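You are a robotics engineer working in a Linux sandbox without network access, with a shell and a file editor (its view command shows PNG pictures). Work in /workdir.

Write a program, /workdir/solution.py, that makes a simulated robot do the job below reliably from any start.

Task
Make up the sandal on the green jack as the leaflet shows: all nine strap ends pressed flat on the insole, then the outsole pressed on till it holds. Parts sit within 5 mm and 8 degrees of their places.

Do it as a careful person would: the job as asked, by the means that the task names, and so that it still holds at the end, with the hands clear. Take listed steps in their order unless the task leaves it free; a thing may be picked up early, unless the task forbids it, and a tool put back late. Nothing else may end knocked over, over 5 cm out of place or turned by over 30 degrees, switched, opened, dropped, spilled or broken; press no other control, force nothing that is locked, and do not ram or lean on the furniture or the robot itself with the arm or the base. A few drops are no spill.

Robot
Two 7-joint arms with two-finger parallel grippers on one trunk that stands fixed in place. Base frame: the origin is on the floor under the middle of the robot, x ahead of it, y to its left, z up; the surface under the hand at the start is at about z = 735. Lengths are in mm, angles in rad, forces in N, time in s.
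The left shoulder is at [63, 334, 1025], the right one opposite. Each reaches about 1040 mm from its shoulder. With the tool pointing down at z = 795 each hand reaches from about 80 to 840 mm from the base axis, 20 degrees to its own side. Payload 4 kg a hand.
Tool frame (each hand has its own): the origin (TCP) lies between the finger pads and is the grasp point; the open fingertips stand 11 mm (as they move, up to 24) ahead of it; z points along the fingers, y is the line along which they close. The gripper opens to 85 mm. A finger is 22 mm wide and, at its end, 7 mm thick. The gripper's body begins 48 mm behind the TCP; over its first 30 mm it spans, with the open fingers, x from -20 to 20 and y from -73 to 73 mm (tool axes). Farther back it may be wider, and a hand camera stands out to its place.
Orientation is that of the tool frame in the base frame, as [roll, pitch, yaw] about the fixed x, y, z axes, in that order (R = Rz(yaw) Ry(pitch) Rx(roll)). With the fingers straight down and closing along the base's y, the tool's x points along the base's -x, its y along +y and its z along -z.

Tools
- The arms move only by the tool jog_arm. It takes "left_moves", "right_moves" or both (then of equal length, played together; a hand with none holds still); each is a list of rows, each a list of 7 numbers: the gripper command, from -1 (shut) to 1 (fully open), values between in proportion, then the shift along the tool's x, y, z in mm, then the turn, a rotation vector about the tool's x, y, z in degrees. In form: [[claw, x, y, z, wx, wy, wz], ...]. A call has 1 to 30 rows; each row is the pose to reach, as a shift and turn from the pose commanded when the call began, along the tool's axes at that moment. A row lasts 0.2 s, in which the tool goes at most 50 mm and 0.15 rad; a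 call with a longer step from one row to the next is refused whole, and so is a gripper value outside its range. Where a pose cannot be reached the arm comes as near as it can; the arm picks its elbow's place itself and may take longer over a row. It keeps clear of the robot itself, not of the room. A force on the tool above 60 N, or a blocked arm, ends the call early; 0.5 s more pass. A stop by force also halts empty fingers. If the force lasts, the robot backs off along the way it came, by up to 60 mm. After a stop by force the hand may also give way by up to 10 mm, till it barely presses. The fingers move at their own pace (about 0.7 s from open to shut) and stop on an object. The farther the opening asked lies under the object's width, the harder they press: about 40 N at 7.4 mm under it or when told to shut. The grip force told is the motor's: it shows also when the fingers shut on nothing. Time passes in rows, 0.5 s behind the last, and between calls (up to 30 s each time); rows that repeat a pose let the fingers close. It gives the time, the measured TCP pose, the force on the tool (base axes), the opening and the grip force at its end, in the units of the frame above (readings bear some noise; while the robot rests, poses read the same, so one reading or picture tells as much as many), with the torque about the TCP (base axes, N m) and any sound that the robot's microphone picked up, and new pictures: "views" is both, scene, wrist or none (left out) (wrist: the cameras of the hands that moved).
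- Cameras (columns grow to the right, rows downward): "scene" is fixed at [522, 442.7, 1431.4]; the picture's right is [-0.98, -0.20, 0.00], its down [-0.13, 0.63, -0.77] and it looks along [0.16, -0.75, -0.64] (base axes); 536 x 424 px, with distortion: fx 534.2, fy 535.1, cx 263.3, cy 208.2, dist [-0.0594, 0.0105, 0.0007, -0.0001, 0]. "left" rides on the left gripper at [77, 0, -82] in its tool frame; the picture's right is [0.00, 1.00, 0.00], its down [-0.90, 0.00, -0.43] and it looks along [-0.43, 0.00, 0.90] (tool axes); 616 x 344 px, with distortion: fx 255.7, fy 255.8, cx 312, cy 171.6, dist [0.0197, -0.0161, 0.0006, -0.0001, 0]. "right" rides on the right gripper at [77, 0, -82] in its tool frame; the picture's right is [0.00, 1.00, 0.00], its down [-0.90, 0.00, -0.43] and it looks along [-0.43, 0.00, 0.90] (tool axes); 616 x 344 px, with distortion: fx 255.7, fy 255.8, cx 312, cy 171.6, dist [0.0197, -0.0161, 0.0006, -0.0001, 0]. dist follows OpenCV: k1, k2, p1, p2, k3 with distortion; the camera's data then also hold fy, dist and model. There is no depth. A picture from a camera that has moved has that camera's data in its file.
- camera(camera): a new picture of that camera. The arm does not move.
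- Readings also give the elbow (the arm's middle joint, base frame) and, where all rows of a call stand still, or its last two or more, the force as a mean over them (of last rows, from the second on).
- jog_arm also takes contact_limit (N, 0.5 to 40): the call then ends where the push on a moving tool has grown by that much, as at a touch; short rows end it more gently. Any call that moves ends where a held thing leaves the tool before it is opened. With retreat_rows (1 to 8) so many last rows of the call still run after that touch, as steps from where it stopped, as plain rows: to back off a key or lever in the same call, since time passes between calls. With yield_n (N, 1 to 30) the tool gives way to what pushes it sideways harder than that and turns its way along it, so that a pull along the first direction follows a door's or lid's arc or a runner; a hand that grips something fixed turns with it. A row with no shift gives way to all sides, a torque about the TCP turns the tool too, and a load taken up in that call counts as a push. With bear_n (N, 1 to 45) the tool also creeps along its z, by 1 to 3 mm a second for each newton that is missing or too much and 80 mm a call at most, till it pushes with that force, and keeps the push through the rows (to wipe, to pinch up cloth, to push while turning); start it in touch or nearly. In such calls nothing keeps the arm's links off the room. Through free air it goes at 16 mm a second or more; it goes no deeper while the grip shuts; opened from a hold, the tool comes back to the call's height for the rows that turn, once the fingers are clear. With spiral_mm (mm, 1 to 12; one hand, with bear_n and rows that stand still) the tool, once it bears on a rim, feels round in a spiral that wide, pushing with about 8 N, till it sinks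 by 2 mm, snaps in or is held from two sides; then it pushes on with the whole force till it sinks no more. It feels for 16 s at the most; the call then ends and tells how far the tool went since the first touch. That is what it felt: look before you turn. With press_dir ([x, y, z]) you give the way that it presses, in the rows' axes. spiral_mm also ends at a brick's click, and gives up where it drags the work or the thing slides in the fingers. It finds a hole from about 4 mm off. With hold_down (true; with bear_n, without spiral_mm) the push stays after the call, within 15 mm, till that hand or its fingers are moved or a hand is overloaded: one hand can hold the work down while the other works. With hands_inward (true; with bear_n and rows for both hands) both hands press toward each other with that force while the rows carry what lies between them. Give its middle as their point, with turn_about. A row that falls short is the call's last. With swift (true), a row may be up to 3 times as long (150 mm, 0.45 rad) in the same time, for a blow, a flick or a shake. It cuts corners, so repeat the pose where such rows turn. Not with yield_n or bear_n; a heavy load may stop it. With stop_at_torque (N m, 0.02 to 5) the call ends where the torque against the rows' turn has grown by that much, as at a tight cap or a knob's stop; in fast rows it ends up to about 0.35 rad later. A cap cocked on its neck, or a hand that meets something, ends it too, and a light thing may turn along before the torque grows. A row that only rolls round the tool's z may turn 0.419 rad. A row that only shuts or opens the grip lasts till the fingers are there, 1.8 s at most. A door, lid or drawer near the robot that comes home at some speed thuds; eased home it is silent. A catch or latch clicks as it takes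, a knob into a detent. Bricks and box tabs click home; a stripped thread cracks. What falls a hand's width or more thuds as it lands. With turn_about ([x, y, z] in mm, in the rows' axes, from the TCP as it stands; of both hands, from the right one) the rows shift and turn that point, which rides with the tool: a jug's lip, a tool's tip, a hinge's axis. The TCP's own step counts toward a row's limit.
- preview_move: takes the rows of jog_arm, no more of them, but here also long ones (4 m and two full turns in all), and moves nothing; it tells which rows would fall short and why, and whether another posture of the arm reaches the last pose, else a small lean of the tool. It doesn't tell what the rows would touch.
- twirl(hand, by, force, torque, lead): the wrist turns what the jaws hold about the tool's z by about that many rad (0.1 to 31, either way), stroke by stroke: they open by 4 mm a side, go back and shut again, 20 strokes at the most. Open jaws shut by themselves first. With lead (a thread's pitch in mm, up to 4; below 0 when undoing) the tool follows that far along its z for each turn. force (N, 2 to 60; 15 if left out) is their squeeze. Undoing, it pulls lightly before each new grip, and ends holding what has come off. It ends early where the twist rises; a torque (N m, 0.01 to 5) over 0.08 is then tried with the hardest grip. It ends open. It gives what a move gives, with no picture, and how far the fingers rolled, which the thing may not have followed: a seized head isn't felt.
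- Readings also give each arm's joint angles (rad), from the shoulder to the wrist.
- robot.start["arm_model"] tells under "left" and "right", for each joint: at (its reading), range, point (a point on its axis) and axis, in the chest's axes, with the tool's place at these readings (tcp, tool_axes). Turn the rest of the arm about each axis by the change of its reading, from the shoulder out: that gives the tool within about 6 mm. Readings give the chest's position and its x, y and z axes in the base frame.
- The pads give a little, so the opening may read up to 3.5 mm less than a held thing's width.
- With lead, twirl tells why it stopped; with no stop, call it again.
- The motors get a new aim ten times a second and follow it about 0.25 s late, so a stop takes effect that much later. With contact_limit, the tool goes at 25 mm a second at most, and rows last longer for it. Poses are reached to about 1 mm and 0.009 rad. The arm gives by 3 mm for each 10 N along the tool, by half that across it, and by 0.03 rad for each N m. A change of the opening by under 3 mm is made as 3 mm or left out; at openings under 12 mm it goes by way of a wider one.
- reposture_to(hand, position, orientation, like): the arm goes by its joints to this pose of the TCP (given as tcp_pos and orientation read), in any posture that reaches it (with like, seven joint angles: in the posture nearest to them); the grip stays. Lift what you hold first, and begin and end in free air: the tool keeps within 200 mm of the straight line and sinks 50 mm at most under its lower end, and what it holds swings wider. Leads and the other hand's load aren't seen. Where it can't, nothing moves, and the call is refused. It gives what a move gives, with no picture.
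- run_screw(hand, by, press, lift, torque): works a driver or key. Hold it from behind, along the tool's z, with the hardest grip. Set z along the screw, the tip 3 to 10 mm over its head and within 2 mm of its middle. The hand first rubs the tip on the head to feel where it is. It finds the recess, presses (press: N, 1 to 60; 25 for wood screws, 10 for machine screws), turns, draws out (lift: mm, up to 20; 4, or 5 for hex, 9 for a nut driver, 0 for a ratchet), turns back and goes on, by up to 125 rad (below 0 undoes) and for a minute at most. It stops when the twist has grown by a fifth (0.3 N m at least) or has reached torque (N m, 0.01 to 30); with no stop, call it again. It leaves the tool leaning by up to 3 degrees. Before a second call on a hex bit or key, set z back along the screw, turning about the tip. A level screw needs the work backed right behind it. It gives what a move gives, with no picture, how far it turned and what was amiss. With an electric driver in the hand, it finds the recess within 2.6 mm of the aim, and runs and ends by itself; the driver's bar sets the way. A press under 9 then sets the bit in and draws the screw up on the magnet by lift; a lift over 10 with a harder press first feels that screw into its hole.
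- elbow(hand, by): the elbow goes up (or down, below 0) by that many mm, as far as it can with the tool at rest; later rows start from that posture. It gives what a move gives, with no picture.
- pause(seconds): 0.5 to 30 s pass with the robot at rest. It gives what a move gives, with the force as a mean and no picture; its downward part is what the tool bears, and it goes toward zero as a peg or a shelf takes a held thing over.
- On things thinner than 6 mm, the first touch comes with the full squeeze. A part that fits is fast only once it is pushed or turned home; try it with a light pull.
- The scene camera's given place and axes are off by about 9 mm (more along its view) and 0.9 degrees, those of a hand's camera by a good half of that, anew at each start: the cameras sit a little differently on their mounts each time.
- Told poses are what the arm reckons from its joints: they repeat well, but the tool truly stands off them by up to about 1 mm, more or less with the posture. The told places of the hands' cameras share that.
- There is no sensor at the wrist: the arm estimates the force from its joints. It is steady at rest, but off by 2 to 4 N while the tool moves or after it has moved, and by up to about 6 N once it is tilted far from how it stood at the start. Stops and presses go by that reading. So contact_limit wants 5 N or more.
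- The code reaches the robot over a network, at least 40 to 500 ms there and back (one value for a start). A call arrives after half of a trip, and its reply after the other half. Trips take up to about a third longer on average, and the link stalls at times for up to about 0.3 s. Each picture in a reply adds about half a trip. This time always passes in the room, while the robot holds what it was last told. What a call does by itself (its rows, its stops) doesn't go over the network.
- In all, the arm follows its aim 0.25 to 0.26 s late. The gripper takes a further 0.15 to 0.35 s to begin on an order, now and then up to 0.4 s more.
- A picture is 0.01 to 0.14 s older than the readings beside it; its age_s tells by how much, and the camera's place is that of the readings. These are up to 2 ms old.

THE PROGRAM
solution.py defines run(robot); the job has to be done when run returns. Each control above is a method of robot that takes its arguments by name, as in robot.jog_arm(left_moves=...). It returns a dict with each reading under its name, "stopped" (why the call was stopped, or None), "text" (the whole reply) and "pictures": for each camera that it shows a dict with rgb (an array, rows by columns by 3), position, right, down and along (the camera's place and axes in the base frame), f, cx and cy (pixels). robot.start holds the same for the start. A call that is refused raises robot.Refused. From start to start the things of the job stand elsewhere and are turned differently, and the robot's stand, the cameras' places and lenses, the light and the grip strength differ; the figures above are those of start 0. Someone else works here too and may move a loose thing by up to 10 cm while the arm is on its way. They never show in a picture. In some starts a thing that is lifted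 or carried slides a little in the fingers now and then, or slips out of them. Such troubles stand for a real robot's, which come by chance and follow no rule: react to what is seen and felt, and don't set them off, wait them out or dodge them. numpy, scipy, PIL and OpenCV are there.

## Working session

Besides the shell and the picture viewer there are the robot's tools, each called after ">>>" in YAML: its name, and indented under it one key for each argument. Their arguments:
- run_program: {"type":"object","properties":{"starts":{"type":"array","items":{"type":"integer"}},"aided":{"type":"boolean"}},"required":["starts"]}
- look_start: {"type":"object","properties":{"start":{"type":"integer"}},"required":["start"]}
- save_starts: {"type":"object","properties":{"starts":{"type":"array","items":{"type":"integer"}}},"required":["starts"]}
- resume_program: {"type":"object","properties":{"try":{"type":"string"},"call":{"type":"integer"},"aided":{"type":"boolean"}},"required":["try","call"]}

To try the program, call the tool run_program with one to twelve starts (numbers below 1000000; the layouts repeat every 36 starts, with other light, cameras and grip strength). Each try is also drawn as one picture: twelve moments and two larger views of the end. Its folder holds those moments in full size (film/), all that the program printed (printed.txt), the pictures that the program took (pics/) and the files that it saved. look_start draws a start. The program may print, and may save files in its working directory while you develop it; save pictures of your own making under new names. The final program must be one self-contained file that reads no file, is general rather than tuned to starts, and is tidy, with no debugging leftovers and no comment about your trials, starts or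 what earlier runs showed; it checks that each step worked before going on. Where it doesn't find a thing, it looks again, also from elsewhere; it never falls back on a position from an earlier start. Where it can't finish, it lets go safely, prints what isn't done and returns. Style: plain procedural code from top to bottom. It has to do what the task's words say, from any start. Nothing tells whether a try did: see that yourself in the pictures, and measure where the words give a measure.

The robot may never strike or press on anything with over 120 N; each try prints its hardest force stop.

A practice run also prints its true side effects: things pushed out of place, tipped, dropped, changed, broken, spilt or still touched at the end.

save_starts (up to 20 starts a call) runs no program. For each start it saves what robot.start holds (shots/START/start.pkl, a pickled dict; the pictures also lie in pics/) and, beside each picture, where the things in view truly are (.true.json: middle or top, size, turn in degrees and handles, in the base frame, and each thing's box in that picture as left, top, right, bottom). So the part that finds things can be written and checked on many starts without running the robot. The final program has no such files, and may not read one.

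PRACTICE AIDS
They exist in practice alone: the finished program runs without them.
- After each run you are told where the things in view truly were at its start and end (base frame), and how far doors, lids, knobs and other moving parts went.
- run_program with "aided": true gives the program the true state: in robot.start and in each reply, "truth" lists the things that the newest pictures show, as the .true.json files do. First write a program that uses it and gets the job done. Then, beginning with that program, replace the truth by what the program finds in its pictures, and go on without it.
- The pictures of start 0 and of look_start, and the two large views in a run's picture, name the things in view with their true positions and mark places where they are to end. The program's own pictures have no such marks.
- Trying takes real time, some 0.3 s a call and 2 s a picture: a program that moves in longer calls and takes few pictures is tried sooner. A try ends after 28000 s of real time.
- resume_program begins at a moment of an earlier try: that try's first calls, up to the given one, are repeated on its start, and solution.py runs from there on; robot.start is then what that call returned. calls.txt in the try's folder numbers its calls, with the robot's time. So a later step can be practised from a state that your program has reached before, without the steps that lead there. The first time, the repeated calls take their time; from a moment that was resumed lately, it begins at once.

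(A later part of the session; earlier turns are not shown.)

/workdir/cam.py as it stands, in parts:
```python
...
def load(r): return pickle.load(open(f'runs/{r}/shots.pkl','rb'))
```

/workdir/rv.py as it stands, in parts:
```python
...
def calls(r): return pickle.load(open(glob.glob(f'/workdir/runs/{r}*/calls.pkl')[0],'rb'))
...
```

```bash
cd /workdir && cat p/b_shapes.py; cat x.py; cat hook.py; cat dl.py; cat cl.py
```

```text
# ------------------------------------------------------------------------------ shapes
# A shape has edges (point and tangent), a skin (mesh lines with normals, for the outlines of
# round parts), a voxel grid of its material with the distances to it, some points of its
# hull, and spots that show its colour.

ROOM = 15  # distances are told up to this

JACK_BOXES = [
    (-88.4, 88.4, -43.7, 43.7, 0, 14), (-71.8, 16.3, -28.5, 28.5, 14, 49.8),
    (-44.4, -2.9, -29, -23.2, 49.8, 56.7), (-44.4, -2.9, 23.2, 29, 49.8, 56.7),
    (-68.5, -61, -17.8, 17.8, 49.8, 56.7), (41.3, 54.7, -11.6, 11.6, 14, 73.1),
    (30.3, 41.9, -42.7, -36.3, 14, 105.4), (30.3, 41.9, 36.3, 42.7, 14, 105.4)]
JACK_BOLT = [80.2, 35.9, 17.7, 5.0]
HAND_BOXES = [(-20, 20, -42, 42, -98, -48), (-12, 12, -70, 70, -90, -55), (-56, -20, -15, 15, -118, -79),
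              (38, 102, -16, 16, -120, -76), (38, 86, -48, 48, -170, -140)]
FINGER_LINES = [
    [(-10.5, 42.6, -22), (-10.5, 42.6, 4)], [(-6, 42.5, 11.5), (6, 42.5, 11.5)],
    [(11, 44.2, -24), (11, 44.2, 8)], [(11, 49.3, -24), (11, 49.3, -8)], [(11, 43.5, 8.6), (11, 48, 8.6)]]
PAD_TINT = (1.045, 1.0, 0.92)  # of the finger pads over a wooden top

# An outline is its heel x, its toe x, and values of y round it from the toe on.
SOLE = [-71.3, 71.7, 7.2, 14.9, 20.7, 24.7, 27.3, 29.0, 29.3, 26.2, 20.6, 18.2, 20.2, 21.4, 19.9, 16.9, 12.6, 6.8,
        -0.3, -7.5, -13.2, -17.4, -20.5, -22.5, -23.2, -23.6, -25.8, -28.9, -29.6, -26.0, -19.9, -13.4, -7.1, -0.5]
LAST_LEVELS = [-31.5, -14, 0, 12, 24, 31.5]
LAST_CONE = [
    [-56.4, 3.8, -1.4, 6.4, 9.8, 11.6, 11.7, 11.3, 9.7, 5.6, -1.5, -8.3, -11.5, -12.8, -12.9, -12.6, -11.9, -8.9],
    [-63.7, 13.5, -0.1, 11.4, 16.2, 18.2, 18.8, 17.9, 14.5, 9.2, -0.4, -10.5, -16.4, -19.2, -20.0, -20.6, -18.3, -12.1],
    [-69.2, 36.6, 0.9, 14.5, 20.9, 22.5, 21.9, 22.3, 19.3, 12.4, -0.2, -13.3, -20.5, -24.0, -25.0, -25.2, -21.8, -13.6],
    [-72.2, 65.7, 6.8, 19.9, 26.0, 26.9, 17.7, 17.6, 19.9, 12.3, -0.6, -13.1, -20.9, -22.9, -26.0, -29.3, -21.9, -7.8]]
LAST_INSETS = [-0.5, 2.2]
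INSOLE_RIM = [0.3, 12.0]
OUTSOLE_LEVELS = [-7, -6.9, -3, 0, 3, 5.5, 6.9, 7]
OUTSOLE_INSETS = [10, 5, -1, -3.5, -3.9, -2.9, -1, 5]

CUP_LEVELS = [-33.9, -22.4, -11.0]
CUP_RINGS = [
    [[5.2, 1.3], [1.6, 10.5], [-10.3, 17.1], [-26.9, 18.6], [-44.0, 16.3], [-56.2, 11.2],
     [-60.1, 1.6], [-56.4, -7.6], [-44.4, -13.5], [-27.4, -14.4], [-10.3, -13.5], [1.6, -7.7]],
    [[14.8, 1.6], [9.6, 13.8], [-5.9, 21.7], [-26.5, 23.2], [-46.7, 20.1], [-60.9, 12.2],
     [-66.2, 1.1], [-61.0, -9.5], [-46.5, -17.2], [-26.6, -21.4], [-5.9, -19.0], [9.6, -11.0]],
    [[18.3, 1.2], [12.9, 17.5], [-3.8, 27.0], [-26.5, 26.4], [-48.3, 26.0], [-65.6, 15.8],
     [-70.5, 1.8], [-66.3, -12.2], [-50.4, -22.6], [-26.6, -26.0], [-2.6, -23.9], [12.6, -14.5]]]
VAMP_RIM = [[-1.7, -27.3], [20.5, -30.2], [40.6, -26.1], [55.1, -18.1], [70.5, -2.9], [72.4, 10.2],
            [69.3, 22.7], [51.0, 32.3], [31.2, 34.6], [17.4, 33.5], [-2.6, 25.4]]
VAMP_REAR = [[3.0, -26.0, 3.8], [12.0, -20.5, 0.8], [25.0, -10.6, -2.9], [28.3, 2.0, -0.4],
             [24.9, 13.3, -1.9], [12.0, 23.1, -0.4], [2.2, 26.3, 4.1]]
VAMP_KEEL = [[45.3, 3.7, 1.3], [62.5, 8.5, 5.6]]
VAMP_TOP, FOLD_Z = 17.0, 34.5
# Straps in the leaflet's order: x and y of the fold, outward heading, width, end's length, foot z.
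STRAPS = [(10.1, 33.9, 90, 12.3, 14.3, 14.5), (33, 34, 87, 12.3, 14.3, 14.5), (56.9, 30, 71, 12.3, 14.3, 14.5),
          (72.7, 9.7, 0, 12.3, 14.3, 14.5), (60, -13.6, -50, 12.3, 14.3, 14.5), (40, -26.5, -65, 12.3, 14.3, 14.5),
          (17.2, -30.6, -90, 12.3, 14.3, 14.5), (-26.2, -25.3, -90, 14.4, 17.7, -13), (-26.1, 28, 90, 14.4, 17.7, -13)]


def line(a, b, spacing=3.0):
    a, b = np.array(a, float), np.array(b, float)
    n = max(1, round(norm(b - a) / spacing))
    return np.c_[a + np.outer((np.arange(n) + 0.5) / n, b - a), np.tile(unit(b - a), (n, 1))]


def curve(points, closed=True):
    along = np.roll(points, -1, 0) - np.roll(points, 1, 0) if closed else np.gradient(points, axis=0)
    return np.c_[points, unit(along)]


def spline(knots, n, closed=False):
    knots = np.array(knots, float)
    if closed:
        loop = np.concatenate([knots, knots[:1]])
        return CubicSpline(np.arange(len(loop)), loop, bc_type="periodic")(np.arange(n) * len(knots) / n)
    return CubicSpline(np.arange(len(knots)), knots)(np.linspace(0, len(knots) - 1, n))


def circle(x, y, z, radius, n):
    a = np.arange(n) * 2 * np.pi / n
    return curve(np.c_[x + radius * np.cos(a), y + radius * np.sin(a), np.full(n, z)])


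def outline(numbers, z, n):
    heel, toe = numbers[:2]
    x = (heel + toe) / 2 + (toe - heel) / 2 * np.cos(np.arange(n) * 2 * np.pi / n)
    return np.c_[x, spline(numbers[2:], n, True), np.full(n, z)]


def inset(points, by, closed=True):
    return points + by * np.cross((0, 0, 1), curve(points, closed)[:, 3:])


def skin_of(net):
    normals = unit(np.cross(np.gradient(net, axis=1), np.gradient(net, axis=0)))
    return np.concatenate([net, normals], -1)


def mesh_lines(net):
    """Pairs of neighbouring points of a net, with their normals."""
    skin = skin_of(net)
    return np.concatenate([np.stack(pair, 2).reshape(-1, 2, 6)
                           for pair in ((skin[1:], skin[:-1]), (skin[::2, 1:], skin[::2, :-1]))])


def loft_fill(net):
    """Material inside a stack of outlines."""
    net = np.array([inset(ring, 0.8) for ring in net[1:-1]])
    across = np.roll(net[:, ::-1], 1, 1)
    return np.concatenate([net + (across - net) * u for u in np.linspace(0, 0.5, 40)]).reshape(-1, 3)


def box_edges(x0, x1, y0, y1, z0, z1):
    corners = [(x0, y0), (x1, y0), (x1, y1), (x0, y1), (x0, y0)]
    edges = [line((*a, z), (*b, z), 5) for a, b in zip(corners, corners[1:]) for z in (z0, z1)]
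    return np.vstack(edges + [line((*a, z0), (*a, z1), 6) for a in corners[:4]])


def box_fill(*box):
    steps = [np.arange(low + 0.7, high - 0.5, 0.9) for low, high in zip(box[::2], box[1::2])]
    return np.stack(np.meshgrid(*steps), -1).reshape(-1, 3)


def box_hull(box, spacing):
    steps = [np.linspace(low, high, 2 + int((high - low) / spacing)) for low, high in zip(box[::2], box[1::2])]
    points = np.stack(np.meshgrid(*steps), -1).reshape(-1, 3)
    return points[((points == box[::2]) | (points == box[1::2])).any(1)]


def make_shape(edges, fill, skin=np.zeros((0, 2, 6)), colour=None, spots=None):
    corner = fill.min(0) - ROOM
    cells = np.round(fill - corner).astype(int)
    grid = np.zeros(cells.max(0) + ROOM + 1, bool)
    grid[tuple(cells.T)] = True
    distance = distance_transform_edt(~grid).astype(np.float32)
    hull = np.argwhere(distance == 1) + corner
    return dict(edges=np.vstack(edges), skin=skin, grid=grid, corner=corner, distance=distance,
                hull=hull[::1 + len(hull) // 700], colour=colour, spots=spots)


def jack_shape():
    x, y, z, radius = JACK_BOLT
    bolts = [circle(a * x, b * y, z, radius, 10) for a in (-1, 1) for b in (-1, 1)]
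    spots = np.array([(x, y, 50 if x < 16 else 14) for x in (-50, -40, -10, 5, 62, 70) for y in (-16, 0, 16)])
    return make_shape([box_edges(*box) for box in JACK_BOXES] + bolts,
                      np.vstack([box_fill(*box) for box in JACK_BOXES]), colour="green", spots=spots)


def last_shape():
    def net(n, levels):
        rings = [outline(numbers, z, n) for numbers, z in zip(LAST_CONE, LAST_LEVELS)]
        rings += [inset(outline(SOLE, z, n), by) for by, z in zip(LAST_INSETS, LAST_LEVELS[4:])]
        return PchipInterpolator(LAST_LEVELS, rings)(np.linspace(LAST_LEVELS[0], LAST_LEVELS[-1], levels))

    coarse = net(120, 30)
    return make_shape([curve(coarse[-1]), curve(coarse[0])[::3]], loft_fill(net(300, 75)), mesh_lines(coarse),
                      "wood", inset(coarse[-1], 8)[::5])


def insole_shape():
    top = outline(SOLE, 2, 90)
    return make_shape([curve(inset(top, by)) for by in INSOLE_RIM],
                      loft_fill([outline(SOLE, z, 300) for z in range(-2, 3)]),
                      colour="yellow", spots=inset(top, 6.5)[::3])


def outsole_shape(squeeze=1.0):
    def net(n, levels):
        rings = [inset(outline(SOLE, z, n), np.interp(z, OUTSOLE_LEVELS, OUTSOLE_INSETS)) for z in levels]
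        return np.array(rings) * (1, squeeze, 1)

    return make_shape([np.zeros((0, 6))], loft_fill(net(300, np.linspace(-7, 7, 17))),
                      mesh_lines(net(120, OUTSOLE_LEVELS)), "white", net(30, [7])[0])


def strap_axes(strap):
    """Fold point, outward direction and crosswise direction of a strap."""
    x, y, heading = strap[:3]
    out = np.array([np.cos(np.radians(heading)), np.sin(np.radians(heading)), 0])
    return np.array([x, y, FOLD_Z]), out, np.cross((0, 0, 1), out)


def strap_end(strap, flat):
    """From the fold to the tip of a strap's end, lying flat or standing open."""
    return strap[4] * (-strap_axes(strap)[1] if flat else 0.574 * strap_axes(strap)[1] + (0, 0, 0.819))


def end_edges(strap, flat):
    fold, _, across = strap_axes(strap)
    tip, half = fold + strap_end(strap, flat), across * strap[3] / 2
    corners = [fold - half, tip - 0.7 * half, tip + 0.7 * half, fold + half]
    return np.vstack([line(a, b, 2.5) for a, b in zip(corners, corners[1:])])


def upper_shape(folded=()):
    def cup(n, levels):
        return spline([np.c_[spline(ring, n, True), np.full(n, z)] for ring, z in zip(CUP_RINGS, CUP_LEVELS)], levels)

    def vamp(n, m):
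        sides = spline(rim, 2 * n - 1)
        right, left = sides[:n, None], sides[::-1][:n, None]
        keel = spline([rear[4], *VAMP_KEEL, rim[5]], n)[:, None]
        u, middle = np.linspace(0, np.pi, m)[:, None], (right + left) / 2
        net = middle + (right - left) / 2 * np.cos(u) + (keel - middle) * np.sin(u) ** 0.8
        return (net + (spline(rear, m) - net[0]) * np.linspace(1, 0, n)[:, None, None] ** 3)[:-1]

    rim = np.c_[VAMP_RIM, np.full(len(VAMP_RIM), VAMP_TOP)]
    rear = np.vstack([rim[0], VAMP_REAR, rim[-1]])
    low, high = cup(72, 2)
    edges = [curve(high), curve(inset(high, 1.6)), curve(low)[::2], curve(inset(low, 1.6))[::2],
             curve(spline(rim, 60), False), curve(inset(spline(rim, 60), 1.9, False), False),
             curve(spline(rear, 30), False)]
    walls = np.vstack([*skin_of(cup(400, 50)), *skin_of(vamp(130, 200)[:, ::-1])])
    fill, spots = [walls[:, :3] - depth * walls[:, 3:] for depth in (0.7, 1.4)], []
    u, v = [a.reshape(-1, 1) for a in np.meshgrid(np.linspace(0, 1, 70), np.linspace(-0.9, 0.9, 22))]
    for strap in STRAPS:
        fold, out, across = strap_axes(strap)
        half, foot = across * strap[3] / 2, np.array([*fold[:2], strap[5]])
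        end = strap_end(strap, strap in folded)
        edges += [line(p - half, p + half, 4) for p in (foot, fold)] + [end_edges(strap, strap in folded)]
        edges += [line(foot + side, fold + side, 3.5) for side in (-half, half)]
        for thick, up in ((-0.4 * out, 0), (0.4 * out, 1.0 * (strap in folded))):
            fill += [foot + (fold - foot) * u + v * half + thick,
                     fold + end * u + v * half * (1 - 0.3 * u) + thick + (0, 0, up)]
        spots += [(foot + fold) / 2, (foot + 4 * fold) / 5]
    skin = np.vstack([mesh_lines(cup(60, 10)), mesh_lines(vamp(20, 24)[:, ::-1])])
    return make_shape(edges, np.vstack(fill), skin, "pale", np.array(spots))


DROPS=[35,60,90,45]
def _run(robot):
    begin(robot); find_jack(); place('upper',hand_for('upper'))
    locate('last',hand_for('last')); home=world['poses']['last']
    rng=np.random.default_rng(int(abs(home[0,3])*100))
    for k in range(2):
        try:
            views=locate('last','right'); plan=plan_for('last',home,'right'); hand=plan['hand']
            if not grip('last',plan): return
            h=rng.uniform(30,90)
            move(hand,raised(tool(hand),30),step=8)
            if k: travel(hand,raised(home,h)@inv(world['held'][hand][1]))
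            else: move(hand,raised(home,h)@inv(world['held'][hand][1]))
            move(hand,gap=50,hold=4); world['poses']['last']=home; let_go(hand,64); say('DROP',h); world['failed']['last']=[]
            place('last',hand)
        except RuntimeError as e:
            say('FAIL',e); print(e); break


# ===== practice hook =====
import pickle, sys, traceback, time, copy
np.set_printoptions(precision=1, suppress=True, linewidth=200)
LOG = dict(calls=[], events=[], n=0, truth={})
NAMES = dict(upper='moulded upper', last='drilled last', insole='cemented insole', outsole='filled outsole')
ORD = 'first second third fourth fifth sixth seventh eighth ninth'.split()
TXT = open('log.txt', 'w')
def six(M): return np.r_[M[:3, 3], Rotation.from_matrix(M[:3, :3]).as_euler('xyz', degrees=True)]
def say(*a): print(LOG['n'], '%.0fs' % world['reading']['time'], *a, file=TXT, flush=True)
def where():
    return '/'.join(f.name for f in traceback.extract_stack() if f.name in globals() and f.name not in ('run', 'where', 'move', '_run'))
class Spy:
    def __init__(s, r): s.r = r; s.start = r.start; s.Refused = r.Refused
    def __getattr__(s, k):
        def f(**kw):
            try: r = getattr(s.r, k)(**kw)
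            except s.Refused as e: say('REFUSED', k, e); raise
            LOG['n'] += 1
            if r.get('truth'):
                LOG['truth'] = {t['name']: t for t in r['truth']}
            e = dict(n=LOG['n'], kind=k, where=where(), kw={a: b for a, b in kw.items()}, reply={a: b for a, b in r.items() if a not in ('pictures', 'truth')})
            if r.get('pictures'):
                e['pics'] = {h: dict(p, rgb=cv2.imencode('.png', p['rgb'])[1]) for h, p in r['pictures'].items()}
                e['truth'] = LOG['truth']; e['reading'] = {a: b for a, b in world['reading'].items() if a not in ('pictures', 'truth')}
                e['world'] = copy.deepcopy({a: world[a] for a in ('mount', 'mount_error', 'jack', 'poses', 'held', 'grip', 'gains') if a in world})
            LOG['calls'].append(e)
            if k == 'jog_arm':
                h = 'left' if 'left_moves' in kw else 'right'
                if r['stopped'] or r.get('sound') or 'bear_n' in kw: say('  ', e['where'], h, 'stop:', (r['stopped'] or '')[11:80], 'sound:', r.get('sound'), 'F', r[h + '_force'], 'at', r[h + '_tcp_pos'], 'gap', r[h + '_finger_gap'])
            return r
        return f
def true_pose(n, T=None):
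    T = T or LOG['truth']
    if NAMES[n] not in T: return None
    t = T[NAMES[n]]; M = frame(t['centre'], (0, 0, t['yaw']))
    if n == 'upper':
        A = [(0, 0, 0)]; B = [t['centre']]
        for o, s in zip(ORD, STRAPS):
            if o + ' strap end' in T: A.append((s[0], s[1], 34.5)); B.append(T[o + ' strap end']['pivot'])
        if len(A) > 3:
            A, B = np.array(A), np.array(B); M[:3, :3] = Rotation.align_vectors(B - B.mean(0), A - A.mean(0))[0].as_matrix(); M[:3, 3] = B.mean(0) - M[:3, :3] @ A.mean(0)
    return M
def err(n, P):
    T = true_pose(n)
    return '' if T is None else f"err {six(inv(T) @ P)} tilt {LOG['truth'][NAMES[n]]['tilt']}"
def rel(P): return six(inv(world['poses']['jack']) @ P)
def state():
    return ' '.join(f"{n[0]}{rel(true_pose(n))[[0, 1, 2, 5]]}" for n in ORDER if true_pose(n) is not None and norm(rel(true_pose(n))[:2]) < 40) + ' ' + str([LOG['truth'].get(o + ' strap end', {}).get('now') for o in ORD])
def wrap(name, after):
    g = globals()[name]
    def w(*a, **k):
        r = g(*a, **k)
        try: after(r, *a, **k)
        except Exception: say('hook', traceback.format_exc())
        return r
    globals()[name] = w
_agreement = agreement
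def agreement(*a, **k):
    LOG['score'] = _agreement(*a, **k); return LOG['score']
wrap('search', lambda r, n, *a: say('search', n, '%.2f' % r[0], six(r[1]), err(n, r[1]) if n != 'jack' else ''))
wrap('measure', lambda r, n, *a: say('measure', n, '%.2f' % r[0], 'rel', rel(r[1]), err(n, r[1])))
wrap('calibrate', lambda r, h, *a: say('calibrate', h, six(r)[[0, 1, 5]], six(world['mount_error'][h])))
def desc(g):
    G = g['taken']; return 'roll %.0f pitch %.0f yaw %.0f flip %d cost %.1f' % (np.degrees(np.arcsin(G[2,1])), np.degrees(np.arctan(G[2,0]/G[2,2])), np.degrees(np.arctan(-G[0,1]/(G[1,1]+1e-9))), G[0,0]<0, g['cost'])
wrap('put_back', lambda r, *a: say('PUT BACK'))
wrap('stopover', lambda r, *a: say('stopover', r['hand'], r['hand'] and (six(r['seat']), desc(r))))
wrap('grip', lambda r, n, g, *a: say('grip', n, g['hand'], r, 'score %.2f' % LOG['score'], 'gap', gap_of(g['hand']), world['reading'][g['hand'] + '_grasp_force'], desc(g)))
wrap('look_at_held', lambda r, h: say('held', r, '%.2f' % LOG.get('best', 0), 'gap', gap_of(h), 'rel', rel(tool(h) @ world['held'][h][1]), err(world['held'][h][0], tool(h) @ world['held'][h][1])))
wrap('lay', lambda r, *a: say('lay', r))
wrap('slide', lambda r, *a: say('slid'))
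wrap('place', lambda r, n, *a: say('PLACED', n, state()))
wrap('presser', lambda r, *a: say('presser', r[0], six(r[1])[3:]))
wrap('fold', lambda r, h, st, s, d: (not r or d != .5) and say('fold', STRAPS.index(s), d, r))
def _flat(r, s, views):
    t = LOG['truth'].get(ORD[STRAPS.index(s)] + ' strap end', {}).get('now')
    if t is not None and (abs(t) < 10) != r: say('WRONG FLAT', STRAPS.index(s), r, t)
wrap('lies_flat', _flat)
wrap('fold_ends', lambda r, *a: say('FOLDED', state()))
wrap('outsole_holds', lambda r, *a: say('HOLDS', r, state()))
wrap('best_of', lambda r, *a: LOG.update(best=r[0]))
_run = run
def run(robot):
    try: _run(Spy(robot))
    finally:
        say('END', state() if 'jack' in world['poses'] else '', 'cpu', time.process_time())
        pickle.dump(LOG['calls'], open('calls.pkl', 'wb'))
import sys,glob,re
for d in sorted(glob.glob(f'runs/{sys.argv[1]}*')):
    print('==',d[5:]); L=[l for l in open(d+'/log.txt').read().split('\n') if l]; out=[]
    for i,l in enumerate(L):
        w=re.sub(r'[\[\]]',' ',l).split(); k=w[2]
        if not w[0].isdigit() or int(w[0])<int(sys.argv[2]): continue
        r=lambda a:','.join('%.0f'%float(x) for x in a)
        if k=='measure' and not (i+1<len(L) and L[i+1].split()[:3]==w[:3]): out.append(f"{w[0]}:m{w[4]}({r(w[6:12])})"+(f"e{r([sum(float(x)**2 for x in w[13:16])**.5])}t{w[-1]}" if 'err' in w else ''))
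        elif k=='grip': out.append(f"\n {w[0]}:G{w[4][0]}{w[5][0]} s{w[7]} w{w[9]} r{w[12]} p{w[14]}")
        elif k=='held': out.append(f"h{w[3][0]}{w[4]}w{w[6]}({r(w[11:13])})t{w[-1]}")
        elif k=='lay' and w[3]=='False': out.append('LAYFAIL')
        elif k in('PUT','PLACED','FAIL','REFUSED'): out.append(k)
        elif k=='DROP': out.append(f'{w[0]}:DROP{w[3][:2]}')
        elif 'stop:' in l and 'force on the tool changed' not in l and 'stop:  sound' not in l: out.append(f"{w[0]}:STOP({l.split('): ')[1][:18]})")
    print(' '.join(out))
exec(open("rv.py").read())
import re
C=calls(sys.argv[1]); a,b=int(sys.argv[2]),int(sys.argv[3]); N=sys.argv[4:]
for e in C:
    if a<=e['n']<=b:
        if e['kind']=='jog_arm':
            h='left' if 'left_moves' in e['kw'] else 'right'; r=e['reply']; m=e['kw'][h+'_moves']
            s=f"{e['n']} {r['time']:.1f} {e['where'][-14:]} {h[0]} {np.array(r[h+'_tcp_pos'])} {np.degrees(r[h+'_orientation']).round()} F{np.array(r[h+'_force'])} gap {r[h+'_finger_gap']}/{(m[-1][0]+1)*42.5:.0f} {r[h+'_grasp_force']}N n{len(m)} {(r['stopped'] or '')[11:52]} {r.get('sound') or ''}"
        else: s=f"{e['n']} pic "+' '.join(f"{n} {e['truth'][NAMES[n]]['centre']} yaw {e['truth'][NAMES[n]]['yaw']} tilt {e['truth'][NAMES[n]]['tilt']}" for n in N if NAMES[n] in e.get('truth',{}))
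        print(re.sub(r'\s+',' ',s))
```

```bash
cd /workdir && cat p/c_see.py; cat rv.py
```

```text
# ------------------------------------------------------------------------------ seeing

def camera_pose(picture):
    pose = frame(picture["position"])
    axes = np.c_[picture["right"], picture["down"], picture["along"]]
    pose[:3, :3] = Rotation.from_matrix(axes).as_matrix()
    return pose


def make_view(hand, picture, gap):
    lens = np.array([[picture["f"], 0, picture["cx"]], [0, picture.get("fy", picture["f"]), picture["cy"]], [0, 0, 1]])
    size = picture["rgb"].shape[1::-1]
    maps = cv2.initUndistortRectifyMap(lens, np.array(picture.get("dist", np.zeros(5))), None, lens, size, cv2.CV_32FC1)
    tone = cv2.GaussianBlur(12 * np.sqrt(picture["rgb"].astype(np.float32) + 4), (0, 0), 0.6)
    tone = cv2.remap(tone, *maps, cv2.INTER_CUBIC, borderMode=cv2.BORDER_REPLICATE)
    told = camera_pose(picture)
    return dict(hand=hand, lens=lens, tone=tone, told=told, tool=told @ inv(world["mount"][hand]), gap=gap)


def eye_of(view):
    return view["told"] @ world["mount_error"][view["hand"]]


def project(view, points):
    """Pixels of points in the base frame, and the points in the camera's frame."""
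    local = carry(inv(eye_of(view)), points)
    depth = np.maximum(local[..., 2:], 1.0)
    return local[..., :2] / depth * view["lens"][[0, 1], [0, 1]] + view["lens"][:2, 2], local


def fingertip(gap):
    """How far the fingertips stand ahead of the TCP at an opening."""
    return np.interp(gap, [0, 14, 27, 42, 60, 72, 85], [24.0, 23.9, 23.2, 21.6, 18.6, 15.6, 11.4])


def finger_boxes(gap):
    """Each finger's pad, its back and its link, as boxes in the tool frame."""
    y, z = gap / 2, fingertip(gap)
    boxes = [(-11, 11, y, y + 7.5, z - 38, z), (-8, 8, y + 2, y + 12, z - 45, z - 4),
             (-14, 14, y + 1, y + 32, z - 70, z - 39)]
    return boxes + [(x0, x1, -y1, -y0, z0, z1) for x0, x1, y0, y1, z0, z1 in boxes]


def open_pixels(view):
    """The pixels that no finger covers."""
    key = world["mount_error"][view["hand"]].tobytes()
    if view.get("key") != key:
        free = np.zeros(view["tone"].shape[:2], np.uint8)
        free[3:-3, 3:-3] = 1
        for box in finger_boxes(view["gap"]):
            corners = np.stack(np.meshgrid(box[:2], box[2:4], box[4:]), -1).reshape(-1, 3)
            hull = cv2.convexHull(project(view, carry(view["tool"], corners))[0].astype(np.int32))
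            cv2.fillConvexPoly(free, hull, 0)
        margin = 3 if view["hand"] in world["jack"] else 16
        view.update(key=key, free=cv2.erode(free, np.ones((2 * margin + 1,) * 2, np.uint8)))
    return view["free"]


def sample(image, pixels, method=cv2.INTER_LINEAR):
    pixels = np.asarray(pixels, np.float32)
    if pixels.ndim == 2:
        return sample(image, pixels[None], method)[0] if len(pixels) else image[0, :0]
    return cv2.remap(image, pixels, None, method, borderMode=cv2.BORDER_CONSTANT)


def in_sight(points, eye, things):
    """Which points the eye sees past the things, given as (shape, pose)."""
    seen, toward = np.ones(len(points), bool), unit(eye - points)
    steps = np.r_[np.arange(2.6, 90, 1.1), np.arange(90, 150, 2.0)].astype(np.float32)[:, None]
    for shape, pose in things:
        rays = carry(inv(pose), np.c_[points, toward][seen]).astype(np.float32)
        cells = (rays[:, None, :3] + (0.5 - shape["corner"]).astype(np.float32) + rays[:, None, 3:] * steps).astype(np.int32)
        index = np.ravel_multi_index(tuple(np.moveaxis(cells, -1, 0)), shape["grid"].shape, mode="clip")
        seen[seen] = ~shape["grid"].ravel()[index].any(1)
    return seen


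def edges_seen(shape, pose, eye, others=()):
    """The shape's edges and outline as an eye sees them, in the shape's own frame."""
    skin, local = shape["skin"], carry(inv(pose), eye)
    facing = (skin[..., 3:] * (local - skin[..., :3])).sum(2)
    turning = facing[:, 0] * facing[:, 1] < 0
    share = abs(facing[turning, ::-1]) / abs(facing[turning]).sum(1, keepdims=True)
    rim = (skin[turning] * share[..., None]).sum(1)
    edges = np.vstack([shape["edges"], np.c_[rim[:, :3], unit(np.cross(rim[:, 3:], local - rim[:, :3]))]])
    return edges[in_sight(carry(pose, edges[:, :3]), eye, [(shape, pose), *others])]


def edge_field(tone, blur):
    """Edge strength and direction; the angle is doubled, so both senses count alike."""
    dx, dy = [cv2.Sobel(tone, cv2.CV_32F, *order, scale=1 / 8) for order in ((1, 0), (0, 1))]
    field = np.dstack([(dx * dx - dy * dy).sum(2), 2 * (dx * dy).sum(2)])
    field /= (dx * dx + dy * dy).sum(2)[..., None] + 12
    return cv2.GaussianBlur(field, (0, 0), blur)


def edge_pixels(view, edges, masked=True):
    """Which edges show in the view, with their pixels and normals there."""
    pixels, local = project(view, edges[:, :3])
    along = project(view, edges[:, :3] + edges[:, 3:])[0] - pixels
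    shown = (local[:, 2] > 30) & (norm(along, axis=1) * local[:, 2] > 0.25 * view["lens"][0, 0])
    free = open_pixels(view) if masked else np.ones(view["tone"].shape[:2], np.uint8)
    shown &= sample(free, pixels, cv2.INTER_NEAREST) > 0
    return shown, pixels[shown], unit(along[shown, ::-1] * (1, -1))


def doubled(normals):
    return np.c_[normals[:, 0] ** 2 - normals[:, 1] ** 2, 2 * normals[:, 0] * normals[:, 1]]


def best_shift(view, pixels, normals, reach):
    """The shift of at most reach pixels that lays the edges best on the picture's."""
    steps = np.arange(-reach, reach + 0.1, 1.5)
    shifts = np.stack(np.meshgrid(steps, steps), -1).reshape(-1, 2)
    if "field" not in view:
        view["field"] = edge_field(view["tone"], 1.3)
    score = (sample(view["field"], pixels + shifts[:, None]) * doubled(normals)).sum((1, 2))
    return shifts[(score * (1 - 0.1 * norm(shifts, axis=1) / reach)).argmax()]


def nearest_edges(view, pixels, normals, reach):
    """For each pixel the offset along its normal to an edge of the picture, and a weight."""
    steps = np.arange(-reach - 1, reach + 1.01, 0.5)
    lines = pixels[:, None] + normals[:, None] * steps[:, None]
    sideways = normals[:, None, ::-1] * (1, -1)
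    profile = sum(sample(view["tone"], lines + k * sideways, cv2.INTER_CUBIC) for k in (-1.2, 0, 1.2)) / 3
    slope = norm(profile[:, 2:] - profile[:, :-2], axis=2)
    before, here, after, steps = slope[:, :-2], slope[:, 1:-1], slope[:, 2:], steps[2:-2]
    score = np.where((here >= before) & (here > after), np.minimum(here, 25), 0) * np.exp(-(steps / reach) ** 2)
    best = np.arange(len(pixels)), score.argmax(1)
    bend = np.minimum(before[best] - 2 * here[best] + after[best], -1e-6)
    weight = np.clip((here[best] - 1.5) / 8, 0, 1) * (score[best] > 0)
    return np.where(weight > 0, steps[best[1]] + 0.25 * (before[best] - after[best]) / bend, 0), weight


def edge_equations(view, edges, reach, shift=0, masked=True):
    """Offsets (pixels) from edges in the base frame to the picture's, their weights, and
    how each offset answers to a move of its point, in the base frame."""
    shown, pixels, normals = edge_pixels(view, edges, masked)
    if len(pixels) < 8:
        return np.zeros(len(edges), bool), np.zeros(0), np.zeros(0), np.zeros((0, 3))
    start = best_shift(view, pixels, normals, shift) if shift else np.zeros(2)
    offset, weight = nearest_edges(view, pixels + start, normals, reach)
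    weight /= 1 + (offset / max(0.5, reach / 3)) ** 2
    local = project(view, edges[shown, :3])[1]
    pull = normals * view["lens"][[0, 1], [0, 1]] / local[:, 2:]
    pull = np.c_[pull, -(pull * local[:, :2]).sum(1) / local[:, 2]]
    return shown, offset + normals @ start, weight, pull @ eye_of(view)[:3, :3].T


def twist_rows(points, pull, pose):
    """How the offsets answer to a small shift and turn of the points, along the axes of pose."""
    return np.c_[pull @ pose[:3, :3], np.radians(np.cross(points - pose[:3, 3], pull)) @ pose[:3, :3]]


def white_balance(views):
    """The gains that take a camera's colour cast out, judged by the hand's grey finger pads."""
    pads = list(product(range(-5, 9, 2), (-42.6, 42.6), range(-20, 1, 2)))
    tones = np.vstack([sample(view["tone"], project(view, carry(view["tool"], pads))[0]) for view in views])
    cast = np.log(np.median(tones, 0) / PAD_TINT)
    cast -= cast.mean()
    cast -= np.clip(cast, -0.02, 0.02)
    return np.exp(cast.max() - cast)


def colour_share(view, colour, pixels):
    """How well pixels suit a colour, from 0 to 1, whatever the light's strength."""
    tone = np.clip(sample(view["tone"], pixels) * world["gains"][view["hand"]], 20, 193)
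    red, green, blue = np.moveaxis(2 * np.log(tone), -1, 0)
    warm, lemon = red - green, green - blue
    fits = {"green": np.minimum(0.02 - warm, lemon + 0.15) / 0.08,
            "yellow": np.minimum(lemon - 0.55, 0.6 - warm) / 0.15,
            "white": np.minimum(0.52 - abs(red - blue), 0.22 - abs(warm)) / 0.12,
            "pale": np.minimum(0.85 - abs(red - blue), warm + 0.08) / 0.15,
            "wood": np.minimum(lemon - 0.15, 0.55 - warm) / 0.1}
    return np.clip(fits[colour], 0, 1)


def colours_at(view, colour, points):
    """How well the points that show in the view suit the colour."""
    pixels = project(view, points)[0]
    return colour_share(view, colour, pixels)[sample(open_pixels(view), pixels, cv2.INTER_NEAREST) > 0]


def edge_hits(view, edges):
    """How well the picture bears out each of the edges that show in it, from 0 to 1."""
    _, pixels, normals = edge_pixels(view, edges)
    if len(pixels) < 4:
        return np.zeros(0)
    if "sharp" not in view:
        view["sharp"] = edge_field(view["tone"], 0.6)
    offset, weight = nearest_edges(view, pixels, normals, 2)
    aligned = (unit(sample(view["sharp"], pixels)) * doubled(normals)).sum(1)
    return np.minimum(3 * weight, 1) * np.exp(-(offset / 1.2) ** 2) * np.clip(aligned, 0, 1)


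def agreement(shape, poses, views, others=()):
    """How well the pictures bear out the shape, each at its own pose, from 0 to 1."""
    hits, colours = [], []
    for pose, view in zip(poses, views):
        eye, spots = eye_of(view)[:3, 3], carry(pose, shape["spots"])
        hits.append(edge_hits(view, carry(pose, edges_seen(shape, pose, eye, others))))
        colours.append(colours_at(view, shape["colour"], spots[in_sight(spots, eye, others)]))
    hits, colours = np.hstack(hits), np.hstack(colours)
    tint = min(1.0, 0.2 + 1.6 * colours.mean()) if len(colours) else 1.0
    return hits.sum() / (len(hits) + 20) * tint


FREE = (20, 20, 20, 20, 20, 20)
LEVEL = (20, 20, 0.01, 0.005, 0.005, 20)
COARSE = (6, 6, 4, 4, 3, 3, 2, 2, 1.5)
FINE = (3, 3, 2, 2, 1.5, 1.5)


def refine(shape, pose, views, slack, reaches, others=(), shift=0):
    """Moves the pose till the shape's edges lie on the pictures' edges; returns the agreement
    and the pose. slack tells how far it may go along and about its own axes. Each view has
    a little play, as the arm stands slightly off its told pose."""
    stiffness = np.diag(1 / np.square([*slack, *[0.4] * 3 * len(views)]))
    gone = np.zeros(len(stiffness))
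    plays = 6 + np.arange(3 * len(views)).reshape(-1, 3)
    for k, reach in enumerate(reaches):
        if k % 3 == 0:
            seen = [edges_seen(shape, pose, eye_of(view)[:3, 3], others) for view in views]
        left, right = stiffness.copy(), -stiffness @ gone
        for view, edges, play in zip(views, seen, plays):
            edges, own = carry(frame(gone[play]) @ pose, edges), np.r_[:6, play]
            shown, offset, weight, pull = edge_equations(view, edges, reach, shift if k == 0 else 0)
            rows = np.c_[twist_rows(edges[shown, :3], pull, pose), pull]
            left[np.ix_(own, own)] += rows.T * weight @ rows
            right[own] += rows.T * weight @ offset
        step = np.linalg.solve(left, right)
        gone += step
        pose = pose @ twist(step[:3], step[3:6])
    return agreement(shape, [frame(gone[play]) @ pose for play in plays], views, others), pose


def hunt(shape, views, lies, middle, reach, cell, count):
    """Likely poses of the shape within reach (x, y) of middle, at any yaw, in any of the
    lies (poses without x, y and yaw). The pictures are laid onto a stack of level planes,
    where the edges that all views agree on add up."""
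    half = np.ceil(np.divide(reach, cell)).astype(int)
    rim, layer = int(100 / cell), 2 * cell
    xs, ys = [middle[k] + cell * np.arange(-half[k] - rim, half[k] + rim + 1) for k in (0, 1)]
    ground = np.stack(np.meshgrid(xs, ys), -1)
    templates = []
    for lie in lies:
        edges = carry(lie, edges_seen(shape, lie, lie[:3, 3] + (0, 0, 400)))
        edges = edges[abs(edges[:, 5]) < 0.75]
        templates.append(edges[::1 + len(edges) // 220])
    heights = np.concatenate([edges[:, 2] for edges in templates])
    bins = np.arange(8) * np.pi / 4
    planes = np.zeros((round(np.ptp(heights) / layer) + 1, 8, len(ys), len(xs)), np.int8)
    for k in np.unique(np.round((heights - heights.min()) / layer).astype(int)):
        points = np.dstack([ground, np.full(ground.shape[:2], heights.min() + k * layer)])
        total, votes = 0, 0.7
        for view in views:
            pixels, local = project(view, points)
            free = cv2.erode(sample(open_pixels(view), pixels, cv2.INTER_NEAREST), np.ones((3, 3), np.uint8))
            weight = free * unit(local)[..., 2].astype(np.float32)
            total = total + edge_field(sample(view["tone"], pixels), 0.5) * weight[..., None]
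            votes = votes + weight
        total = total / votes[..., None]
        total = total - cv2.GaussianBlur(total, (0, 0), 2)
        planes[k] = np.moveaxis(total @ [np.cos(bins), np.sin(bins)] * 100, -1, 0)
    windows = np.lib.stride_tricks.sliding_window_view(planes, (2 * half[1] + 1, 2 * half[0] + 1), (2, 3))
    found = []
    for lie, template in zip(lies, templates):
        level = np.round((template[:, 2] - heights.min()) / layer).astype(int)
        for yaw in np.arange(0, 360, 2 * cell):
            turn = frame(angles=(0, 0, yaw))
            edges = carry(turn, template)
            direction = np.round(np.arctan2(edges[:, 3], -edges[:, 4]) * 8 / np.pi).astype(int) % 8
            column, row = (np.round(edges[:, :2] / cell).astype(int) + rim).T
            score = windows[level, direction, row, column].sum(0, dtype=np.int16) / (len(edges) + 20)
            for _ in range(3):
                row, column = np.unravel_index(score.argmax(), score.shape)
                found.append((score[row, column], xs[column + rim], ys[row + rim], turn @ lie))
                score[max(0, row - 8):row + 9, max(0, column - 8):column + 9] = -1
    poses = []
    for _, x, y, pose in sorted(found, key=lambda hit: -hit[0])[:1500]:
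        pose = frame((x, y, 0)) @ pose
        if not any(norm(pose[:3, 3] - other[:3, 3]) < 10 and apart(pose, other)[1] < 20 for other in poses):
            poses.append(pose)
        if len(poses) == count:
            break
    return poses


def finger_edges(side):
    """Edges of one wide open finger in the tool frame."""
    return np.vstack([line(np.multiply(a, (1, side, 1)), np.multiply(b, (1, side, 1)), 1.5) for a, b in FINGER_LINES])


def calibrate(hand, jack, views, blended):
    """Fits the jack's pose and the way the hand's camera sits on its mount, from views of
    the jack and from a blend of many views, in which only the hand's own fingers are sharp."""
    shape, gone = world["shapes"]["jack"], np.zeros(12)
    world["mount_error"][hand] = np.eye(4)
    for reach, shift in [(4, 20), (4, 14), (4, 8), (4, 0), (3, 0), (3, 0), (2, 0), (2, 0), (1.5, 0), (1.5, 0)]:
        stiffness = np.diag(1 / np.square([*LEVEL, 3, 3, 6, *[0.02 if shift > 10 else 0.3] * 3]))
        left, right = stiffness.copy(), -stiffness @ gone
        sets = [(view, carry(jack, edges_seen(shape, jack, eye_of(view)[:3, 3])), True) for view in views]
        sets += [(blended, carry(blended["tool"], finger_edges(side)), False) for side in (-1, 1)] * 3
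        for view, edges, on_jack in sets:
            shown, offset, weight, pull = edge_equations(view, edges, reach, shift, on_jack)
            points = edges[shown, :3]
            rows = np.c_[twist_rows(points, pull, jack) * on_jack, -twist_rows(points, pull, eye_of(view))]
            left += rows.T * weight @ rows
            right += rows.T * weight @ offset
        step = np.linalg.solve(left, right)
        gone += step
        jack = jack @ twist(step[:3], step[3:6])
        world["mount_error"][hand] = twist(gone[6:9], gone[9:])
    return jack


import glob,pickle,time,sys,os
for f in sorted(glob.glob('/workdir/p/[a-h]_*.py')): exec(compile(open(f).read(),f,'exec'))
from mont import mont
np.set_printoptions(precision=1,suppress=True,linewidth=190)
def six(M): return np.r_[M[:3,3],Rotation.from_matrix(M[:3,:3]).as_euler('xyz',degrees=True)]
NAMES=dict(upper='moulded upper',last='drilled last',insole='cemented insole',outsole='filled outsole')
ORD='first second third fourth fifth sixth seventh eighth ninth'.split()
def shapes(): world['shapes']=dict(jack=jack_shape(),upper=upper_shape(),last=last_shape(),insole=insole_shape(),outsole=outsole_shape())
def true_pose(T,n):
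    if NAMES[n] not in T: return None
    t=T[NAMES[n]]; M=frame(t['centre'],(0,0,t['yaw']))
    if n=='upper':
        A=[(0,0,0)];B=[t['centre']]
        for o,s in zip(ORD,STRAPS):
            if o+' strap end' in T: A.append((s[0],s[1],34.5)); B.append(T[o+' strap end']['pivot'])
        if len(A)>3:
            A,B=np.array(A),np.array(B); M[:3,:3]=Rotation.align_vectors(B-B.mean(0),A-A.mean(0))[0].as_matrix(); M[:3,3]=B.mean(0)-M[:3,:3]@A.mean(0)
    return M
def calls(r): return pickle.load(open(glob.glob(f'/workdir/runs/{r}*/calls.pkl')[0],'rb'))
def rgb(e): return cv2.imdecode(list(e['pics'].values())[0]['rgb'],1)
def view_of(e):
    world.update(e['world']); world['reading']=e['reading']; h,p=list(e['pics'].items())[0]
    return make_view(h,dict(p,rgb=rgb(e)),e['reading'][h+'_finger_gap'])
def pics(C,key=''): return [e for e in C if 'pics' in e and key in e['where']]
def bright(im): return np.clip(255*(im/(np.percentile(im,99.5)+1))**.8,0,255).astype(np.uint8)
def plain(E,cols=3,scale=.7,out='v/a.png'):
    ims=[]
    for e in E:
        im=bright(rgb(e)[:,:,::-1]).copy(); cv2.putText(im,f"{e['n']} {e['where'][-28:]}",(5,22),0,.7,(0,0,255),2); ims.append(im)
    mont(ims,cols,out,scale)
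def draw(view,things,C,half,out=450,lab='',others=(),dots=True):
    uv,l=project(view,np.array(C,float)); r=half*256/l[2]; s=out/(2*r); M=np.array([[s,0,out/2-s*uv[0]],[0,s,out/2-s*uv[1]]])
    im=cv2.warpAffine(view['tone'][:,:,::-1].copy(),M,(out,out),flags=cv2.INTER_CUBIC); im=(np.maximum(im,0)/12)**2-4; im=bright(np.maximum(im,0))
    if dots: fr=cv2.warpAffine(open_pixels(view),M,(out,out)); im[fr==0,0]=120
    for sh,P in things if dots else ():
        for u in edge_pixels(view,carry(P,edges_seen(sh,P,eye_of(view)[:3,3],others)))[1]*s+M[:,2]:
            if abs(u).max()<3000: cv2.circle(im,(int(u[0]*16),int(u[1]*16)),13,(255,0,255),-1,cv2.LINE_AA,4)
    cv2.putText(im,str(lab),(5,22),0,.7,(0,0,255),2); return im
def rd(e,h):
    r=e['reply']; return r.get(h+'_tcp_pos'),r.get(h+'_force'),r.get(h+'_finger_gap'),r.get(h+'_grasp_force'),(r['stopped'] or '')[:70]
shapes(); world['gains']=dict.fromkeys(HANDS,np.ones(3))
```

```bash
cd /workdir && export OMP_NUM_THREADS=1 OPENBLAS_NUM_THREADS=1 && ls runs | tail -20 && cat > t_push.py <<'E'
import pickle,glob,sys,numpy as np
for d in sorted(glob.glob(f'runs/{sys.argv[1]}*')):
    C=pickle.load(open(d+'/calls.pkl','rb')); print('==',d)
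    prev={}
    for e in C:
        for k,t in e.get('truth',{}).items():
            if 'centre' not in t or 'strap end' in k or k in ('moulded upper',): continue
            c=np.array(t['centre'])
            if k in prev and (np.linalg.norm(c-prev[k][0])>4):
                print(' ',prev[k][1],'->',e['n'],k,prev[k][0].round(),c.round(),t.get('yaw'),t.get('tilt'))
            prev[k]=(c,e['n'])
E
python t_push.py 041 | grep -A22 -E "1019|1016" | head -70
```

```text
038_start111
038_start112
039_start1013
039_start1014
039_start1015
039_start1016
039_start1017
039_start1018
039_start1019
039_start1020
039_start1021
039_start1022
040_start1014
040_start1016
040_start1019
040_start1021
041_start1014
041_start1016
041_start1019
041_start1021
== runs/041_start1016
  5 -> 7 rib rest [ 617. -417.  741.] [ 786. -222.  741.] -83.0 0
  13 -> 22 rib rest [ 786. -222.  741.] [ 617. -417.  741.] 7.0 0
  22 -> 35 rib rest [ 617. -417.  741.] [ 786. -222.  741.] -83.0 0
  37 -> 40 rib rest [ 786. -222.  741.] [ 617. -417.  741.] 7.0 0
  40 -> 42 rib rest [ 617. -417.  741.] [ 786. -222.  741.] -83.0 0
  42 -> 45 rib rest [ 786. -222.  741.] [ 617. -417.  741.] 7.0 0
  47 -> 56 rib rest [ 617. -417.  741.] [ 786. -222.  741.] -83.0 0
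  78 -> 80 rib rest [ 786. -222.  741.] [ 617. -417.  741.] 7.0 0
  80 -> 82 rib rest [ 617. -417.  741.] [ 786. -222.  741.] -83.0 0
  82 -> 85 rib rest [ 786. -222.  741.] [ 617. -417.  741.] 7.0 0
  97 -> 107 drilled last [ 669. -271.  786.] [ 665. -364.  759.] 15.0 75
  97 -> 107 rib rest [ 617. -417.  741.] [ 615. -426.  741.] 2.0 0
  93 -> 107 left toe strap [ 745. -397.  759.] [ 750. -401.  759.] 6.0 0
  97 -> 109 left footbed [ 617. -417.  750.] [ 601. -492.  748.] -22.0 11
  119 -> 131 drilled last [ 665. -364.  759.] [ 663. -339.  759.] 13.0 75
  119 -> 131 rib rest [ 615. -426.  741.] [ 613. -418.  741.] 1.0 0
  137 -> 150 drilled last [ 663. -339.  759.] [ 658. -315.  761.] 13.0 85
  137 -> 150 peg block [ 649. -261.  753.] [ 651. -254.  753.] -27.0 0
  137 -> 150 rib rest [ 613. -418.  741.] [ 614. -411.  741.] 2.0 0
  156 -> 165 drilled last [ 658. -315.  761.] [ 658. -316.  915.] 13.0 85
  165 -> 167 drilled last [ 658. -316.  915.] [ 452. -283.  915.] 13.0 85
  167 -> 170 drilled last [ 452. -283.  915.] [ 452. -282.  803.] 14.0 85
--
== runs/041_start1019
  30 -> 37 rib rest [ 646. -424.  741.] [ 775. -126.  741.] -72.0 0
  85 -> 87 rib rest [ 775. -126.  741.] [ 646. -424.  741.] 11.0 0
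  99 -> 109 drilled last [ 682. -300.  786.] [ 717. -340.  759.] 85.0 75
  99 -> 109 peg block [ 661. -310.  753.] [ 657. -308.  753.] 27.0 0
  99 -> 109 rib rest [ 646. -424.  741.] [ 775. -126.  741.] -72.0 0
  109 -> 111 rib rest [ 775. -126.  741.] [ 646. -424.  741.] 11.0 0
  99 -> 111 left footbed [ 646. -424.  750.] [ 612. -456.  750.] -42.0 3
  121 -> 130 drilled last [ 717. -340.  759.] [ 718. -339.  920.] 85.0 75
  130 -> 132 drilled last [ 718. -339.  920.] [ 501. -280.  918.] 85.0 75
  132 -> 135 drilled last [ 501. -280.  918.] [ 501. -280.  800.] 85.0 75
  135 -> 143 drilled last [ 501. -280.  800.] [ 501. -279.  759.] 84.0 75
  149 -> 156 drilled last [ 501. -279.  759.] [ 495. -277.  933.] 83.0 62
  156 -> 158 drilled last [ 495. -277.  933.] [ 499. -276.  947.] -1.0 5
  158 -> 161 drilled last [ 499. -276.  947.] [ 500. -275.  807.] 0.0 5
  161 -> 170 drilled last [ 500. -275.  807.] [ 500. -272.  767.] 1.0 0
  176 -> 185 drilled last [ 500. -272.  767.] [ 500. -272.  946.] 2.0 1
  185 -> 187 drilled last [ 500. -272.  946.] [ 621. -124.  946.] 11.0 2
  185 -> 187 rib rest [ 646. -424.  741.] [ 775. -126.  741.] -72.0 0
  187 -> 190 drilled last [ 621. -124.  946.] [ 620. -124.  852.] 11.0 1
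  190 -> 200 drilled last [ 620. -124.  852.] [ 620. -123.  817.] 12.0 0
  212 -> 223 drilled last [ 620. -123.  817.] [ 771. -371.  767.] 8.0 180
  223 -> 225 rib rest [ 775. -126.  741.] [ 646. -424.  741.] 11.0 0
```

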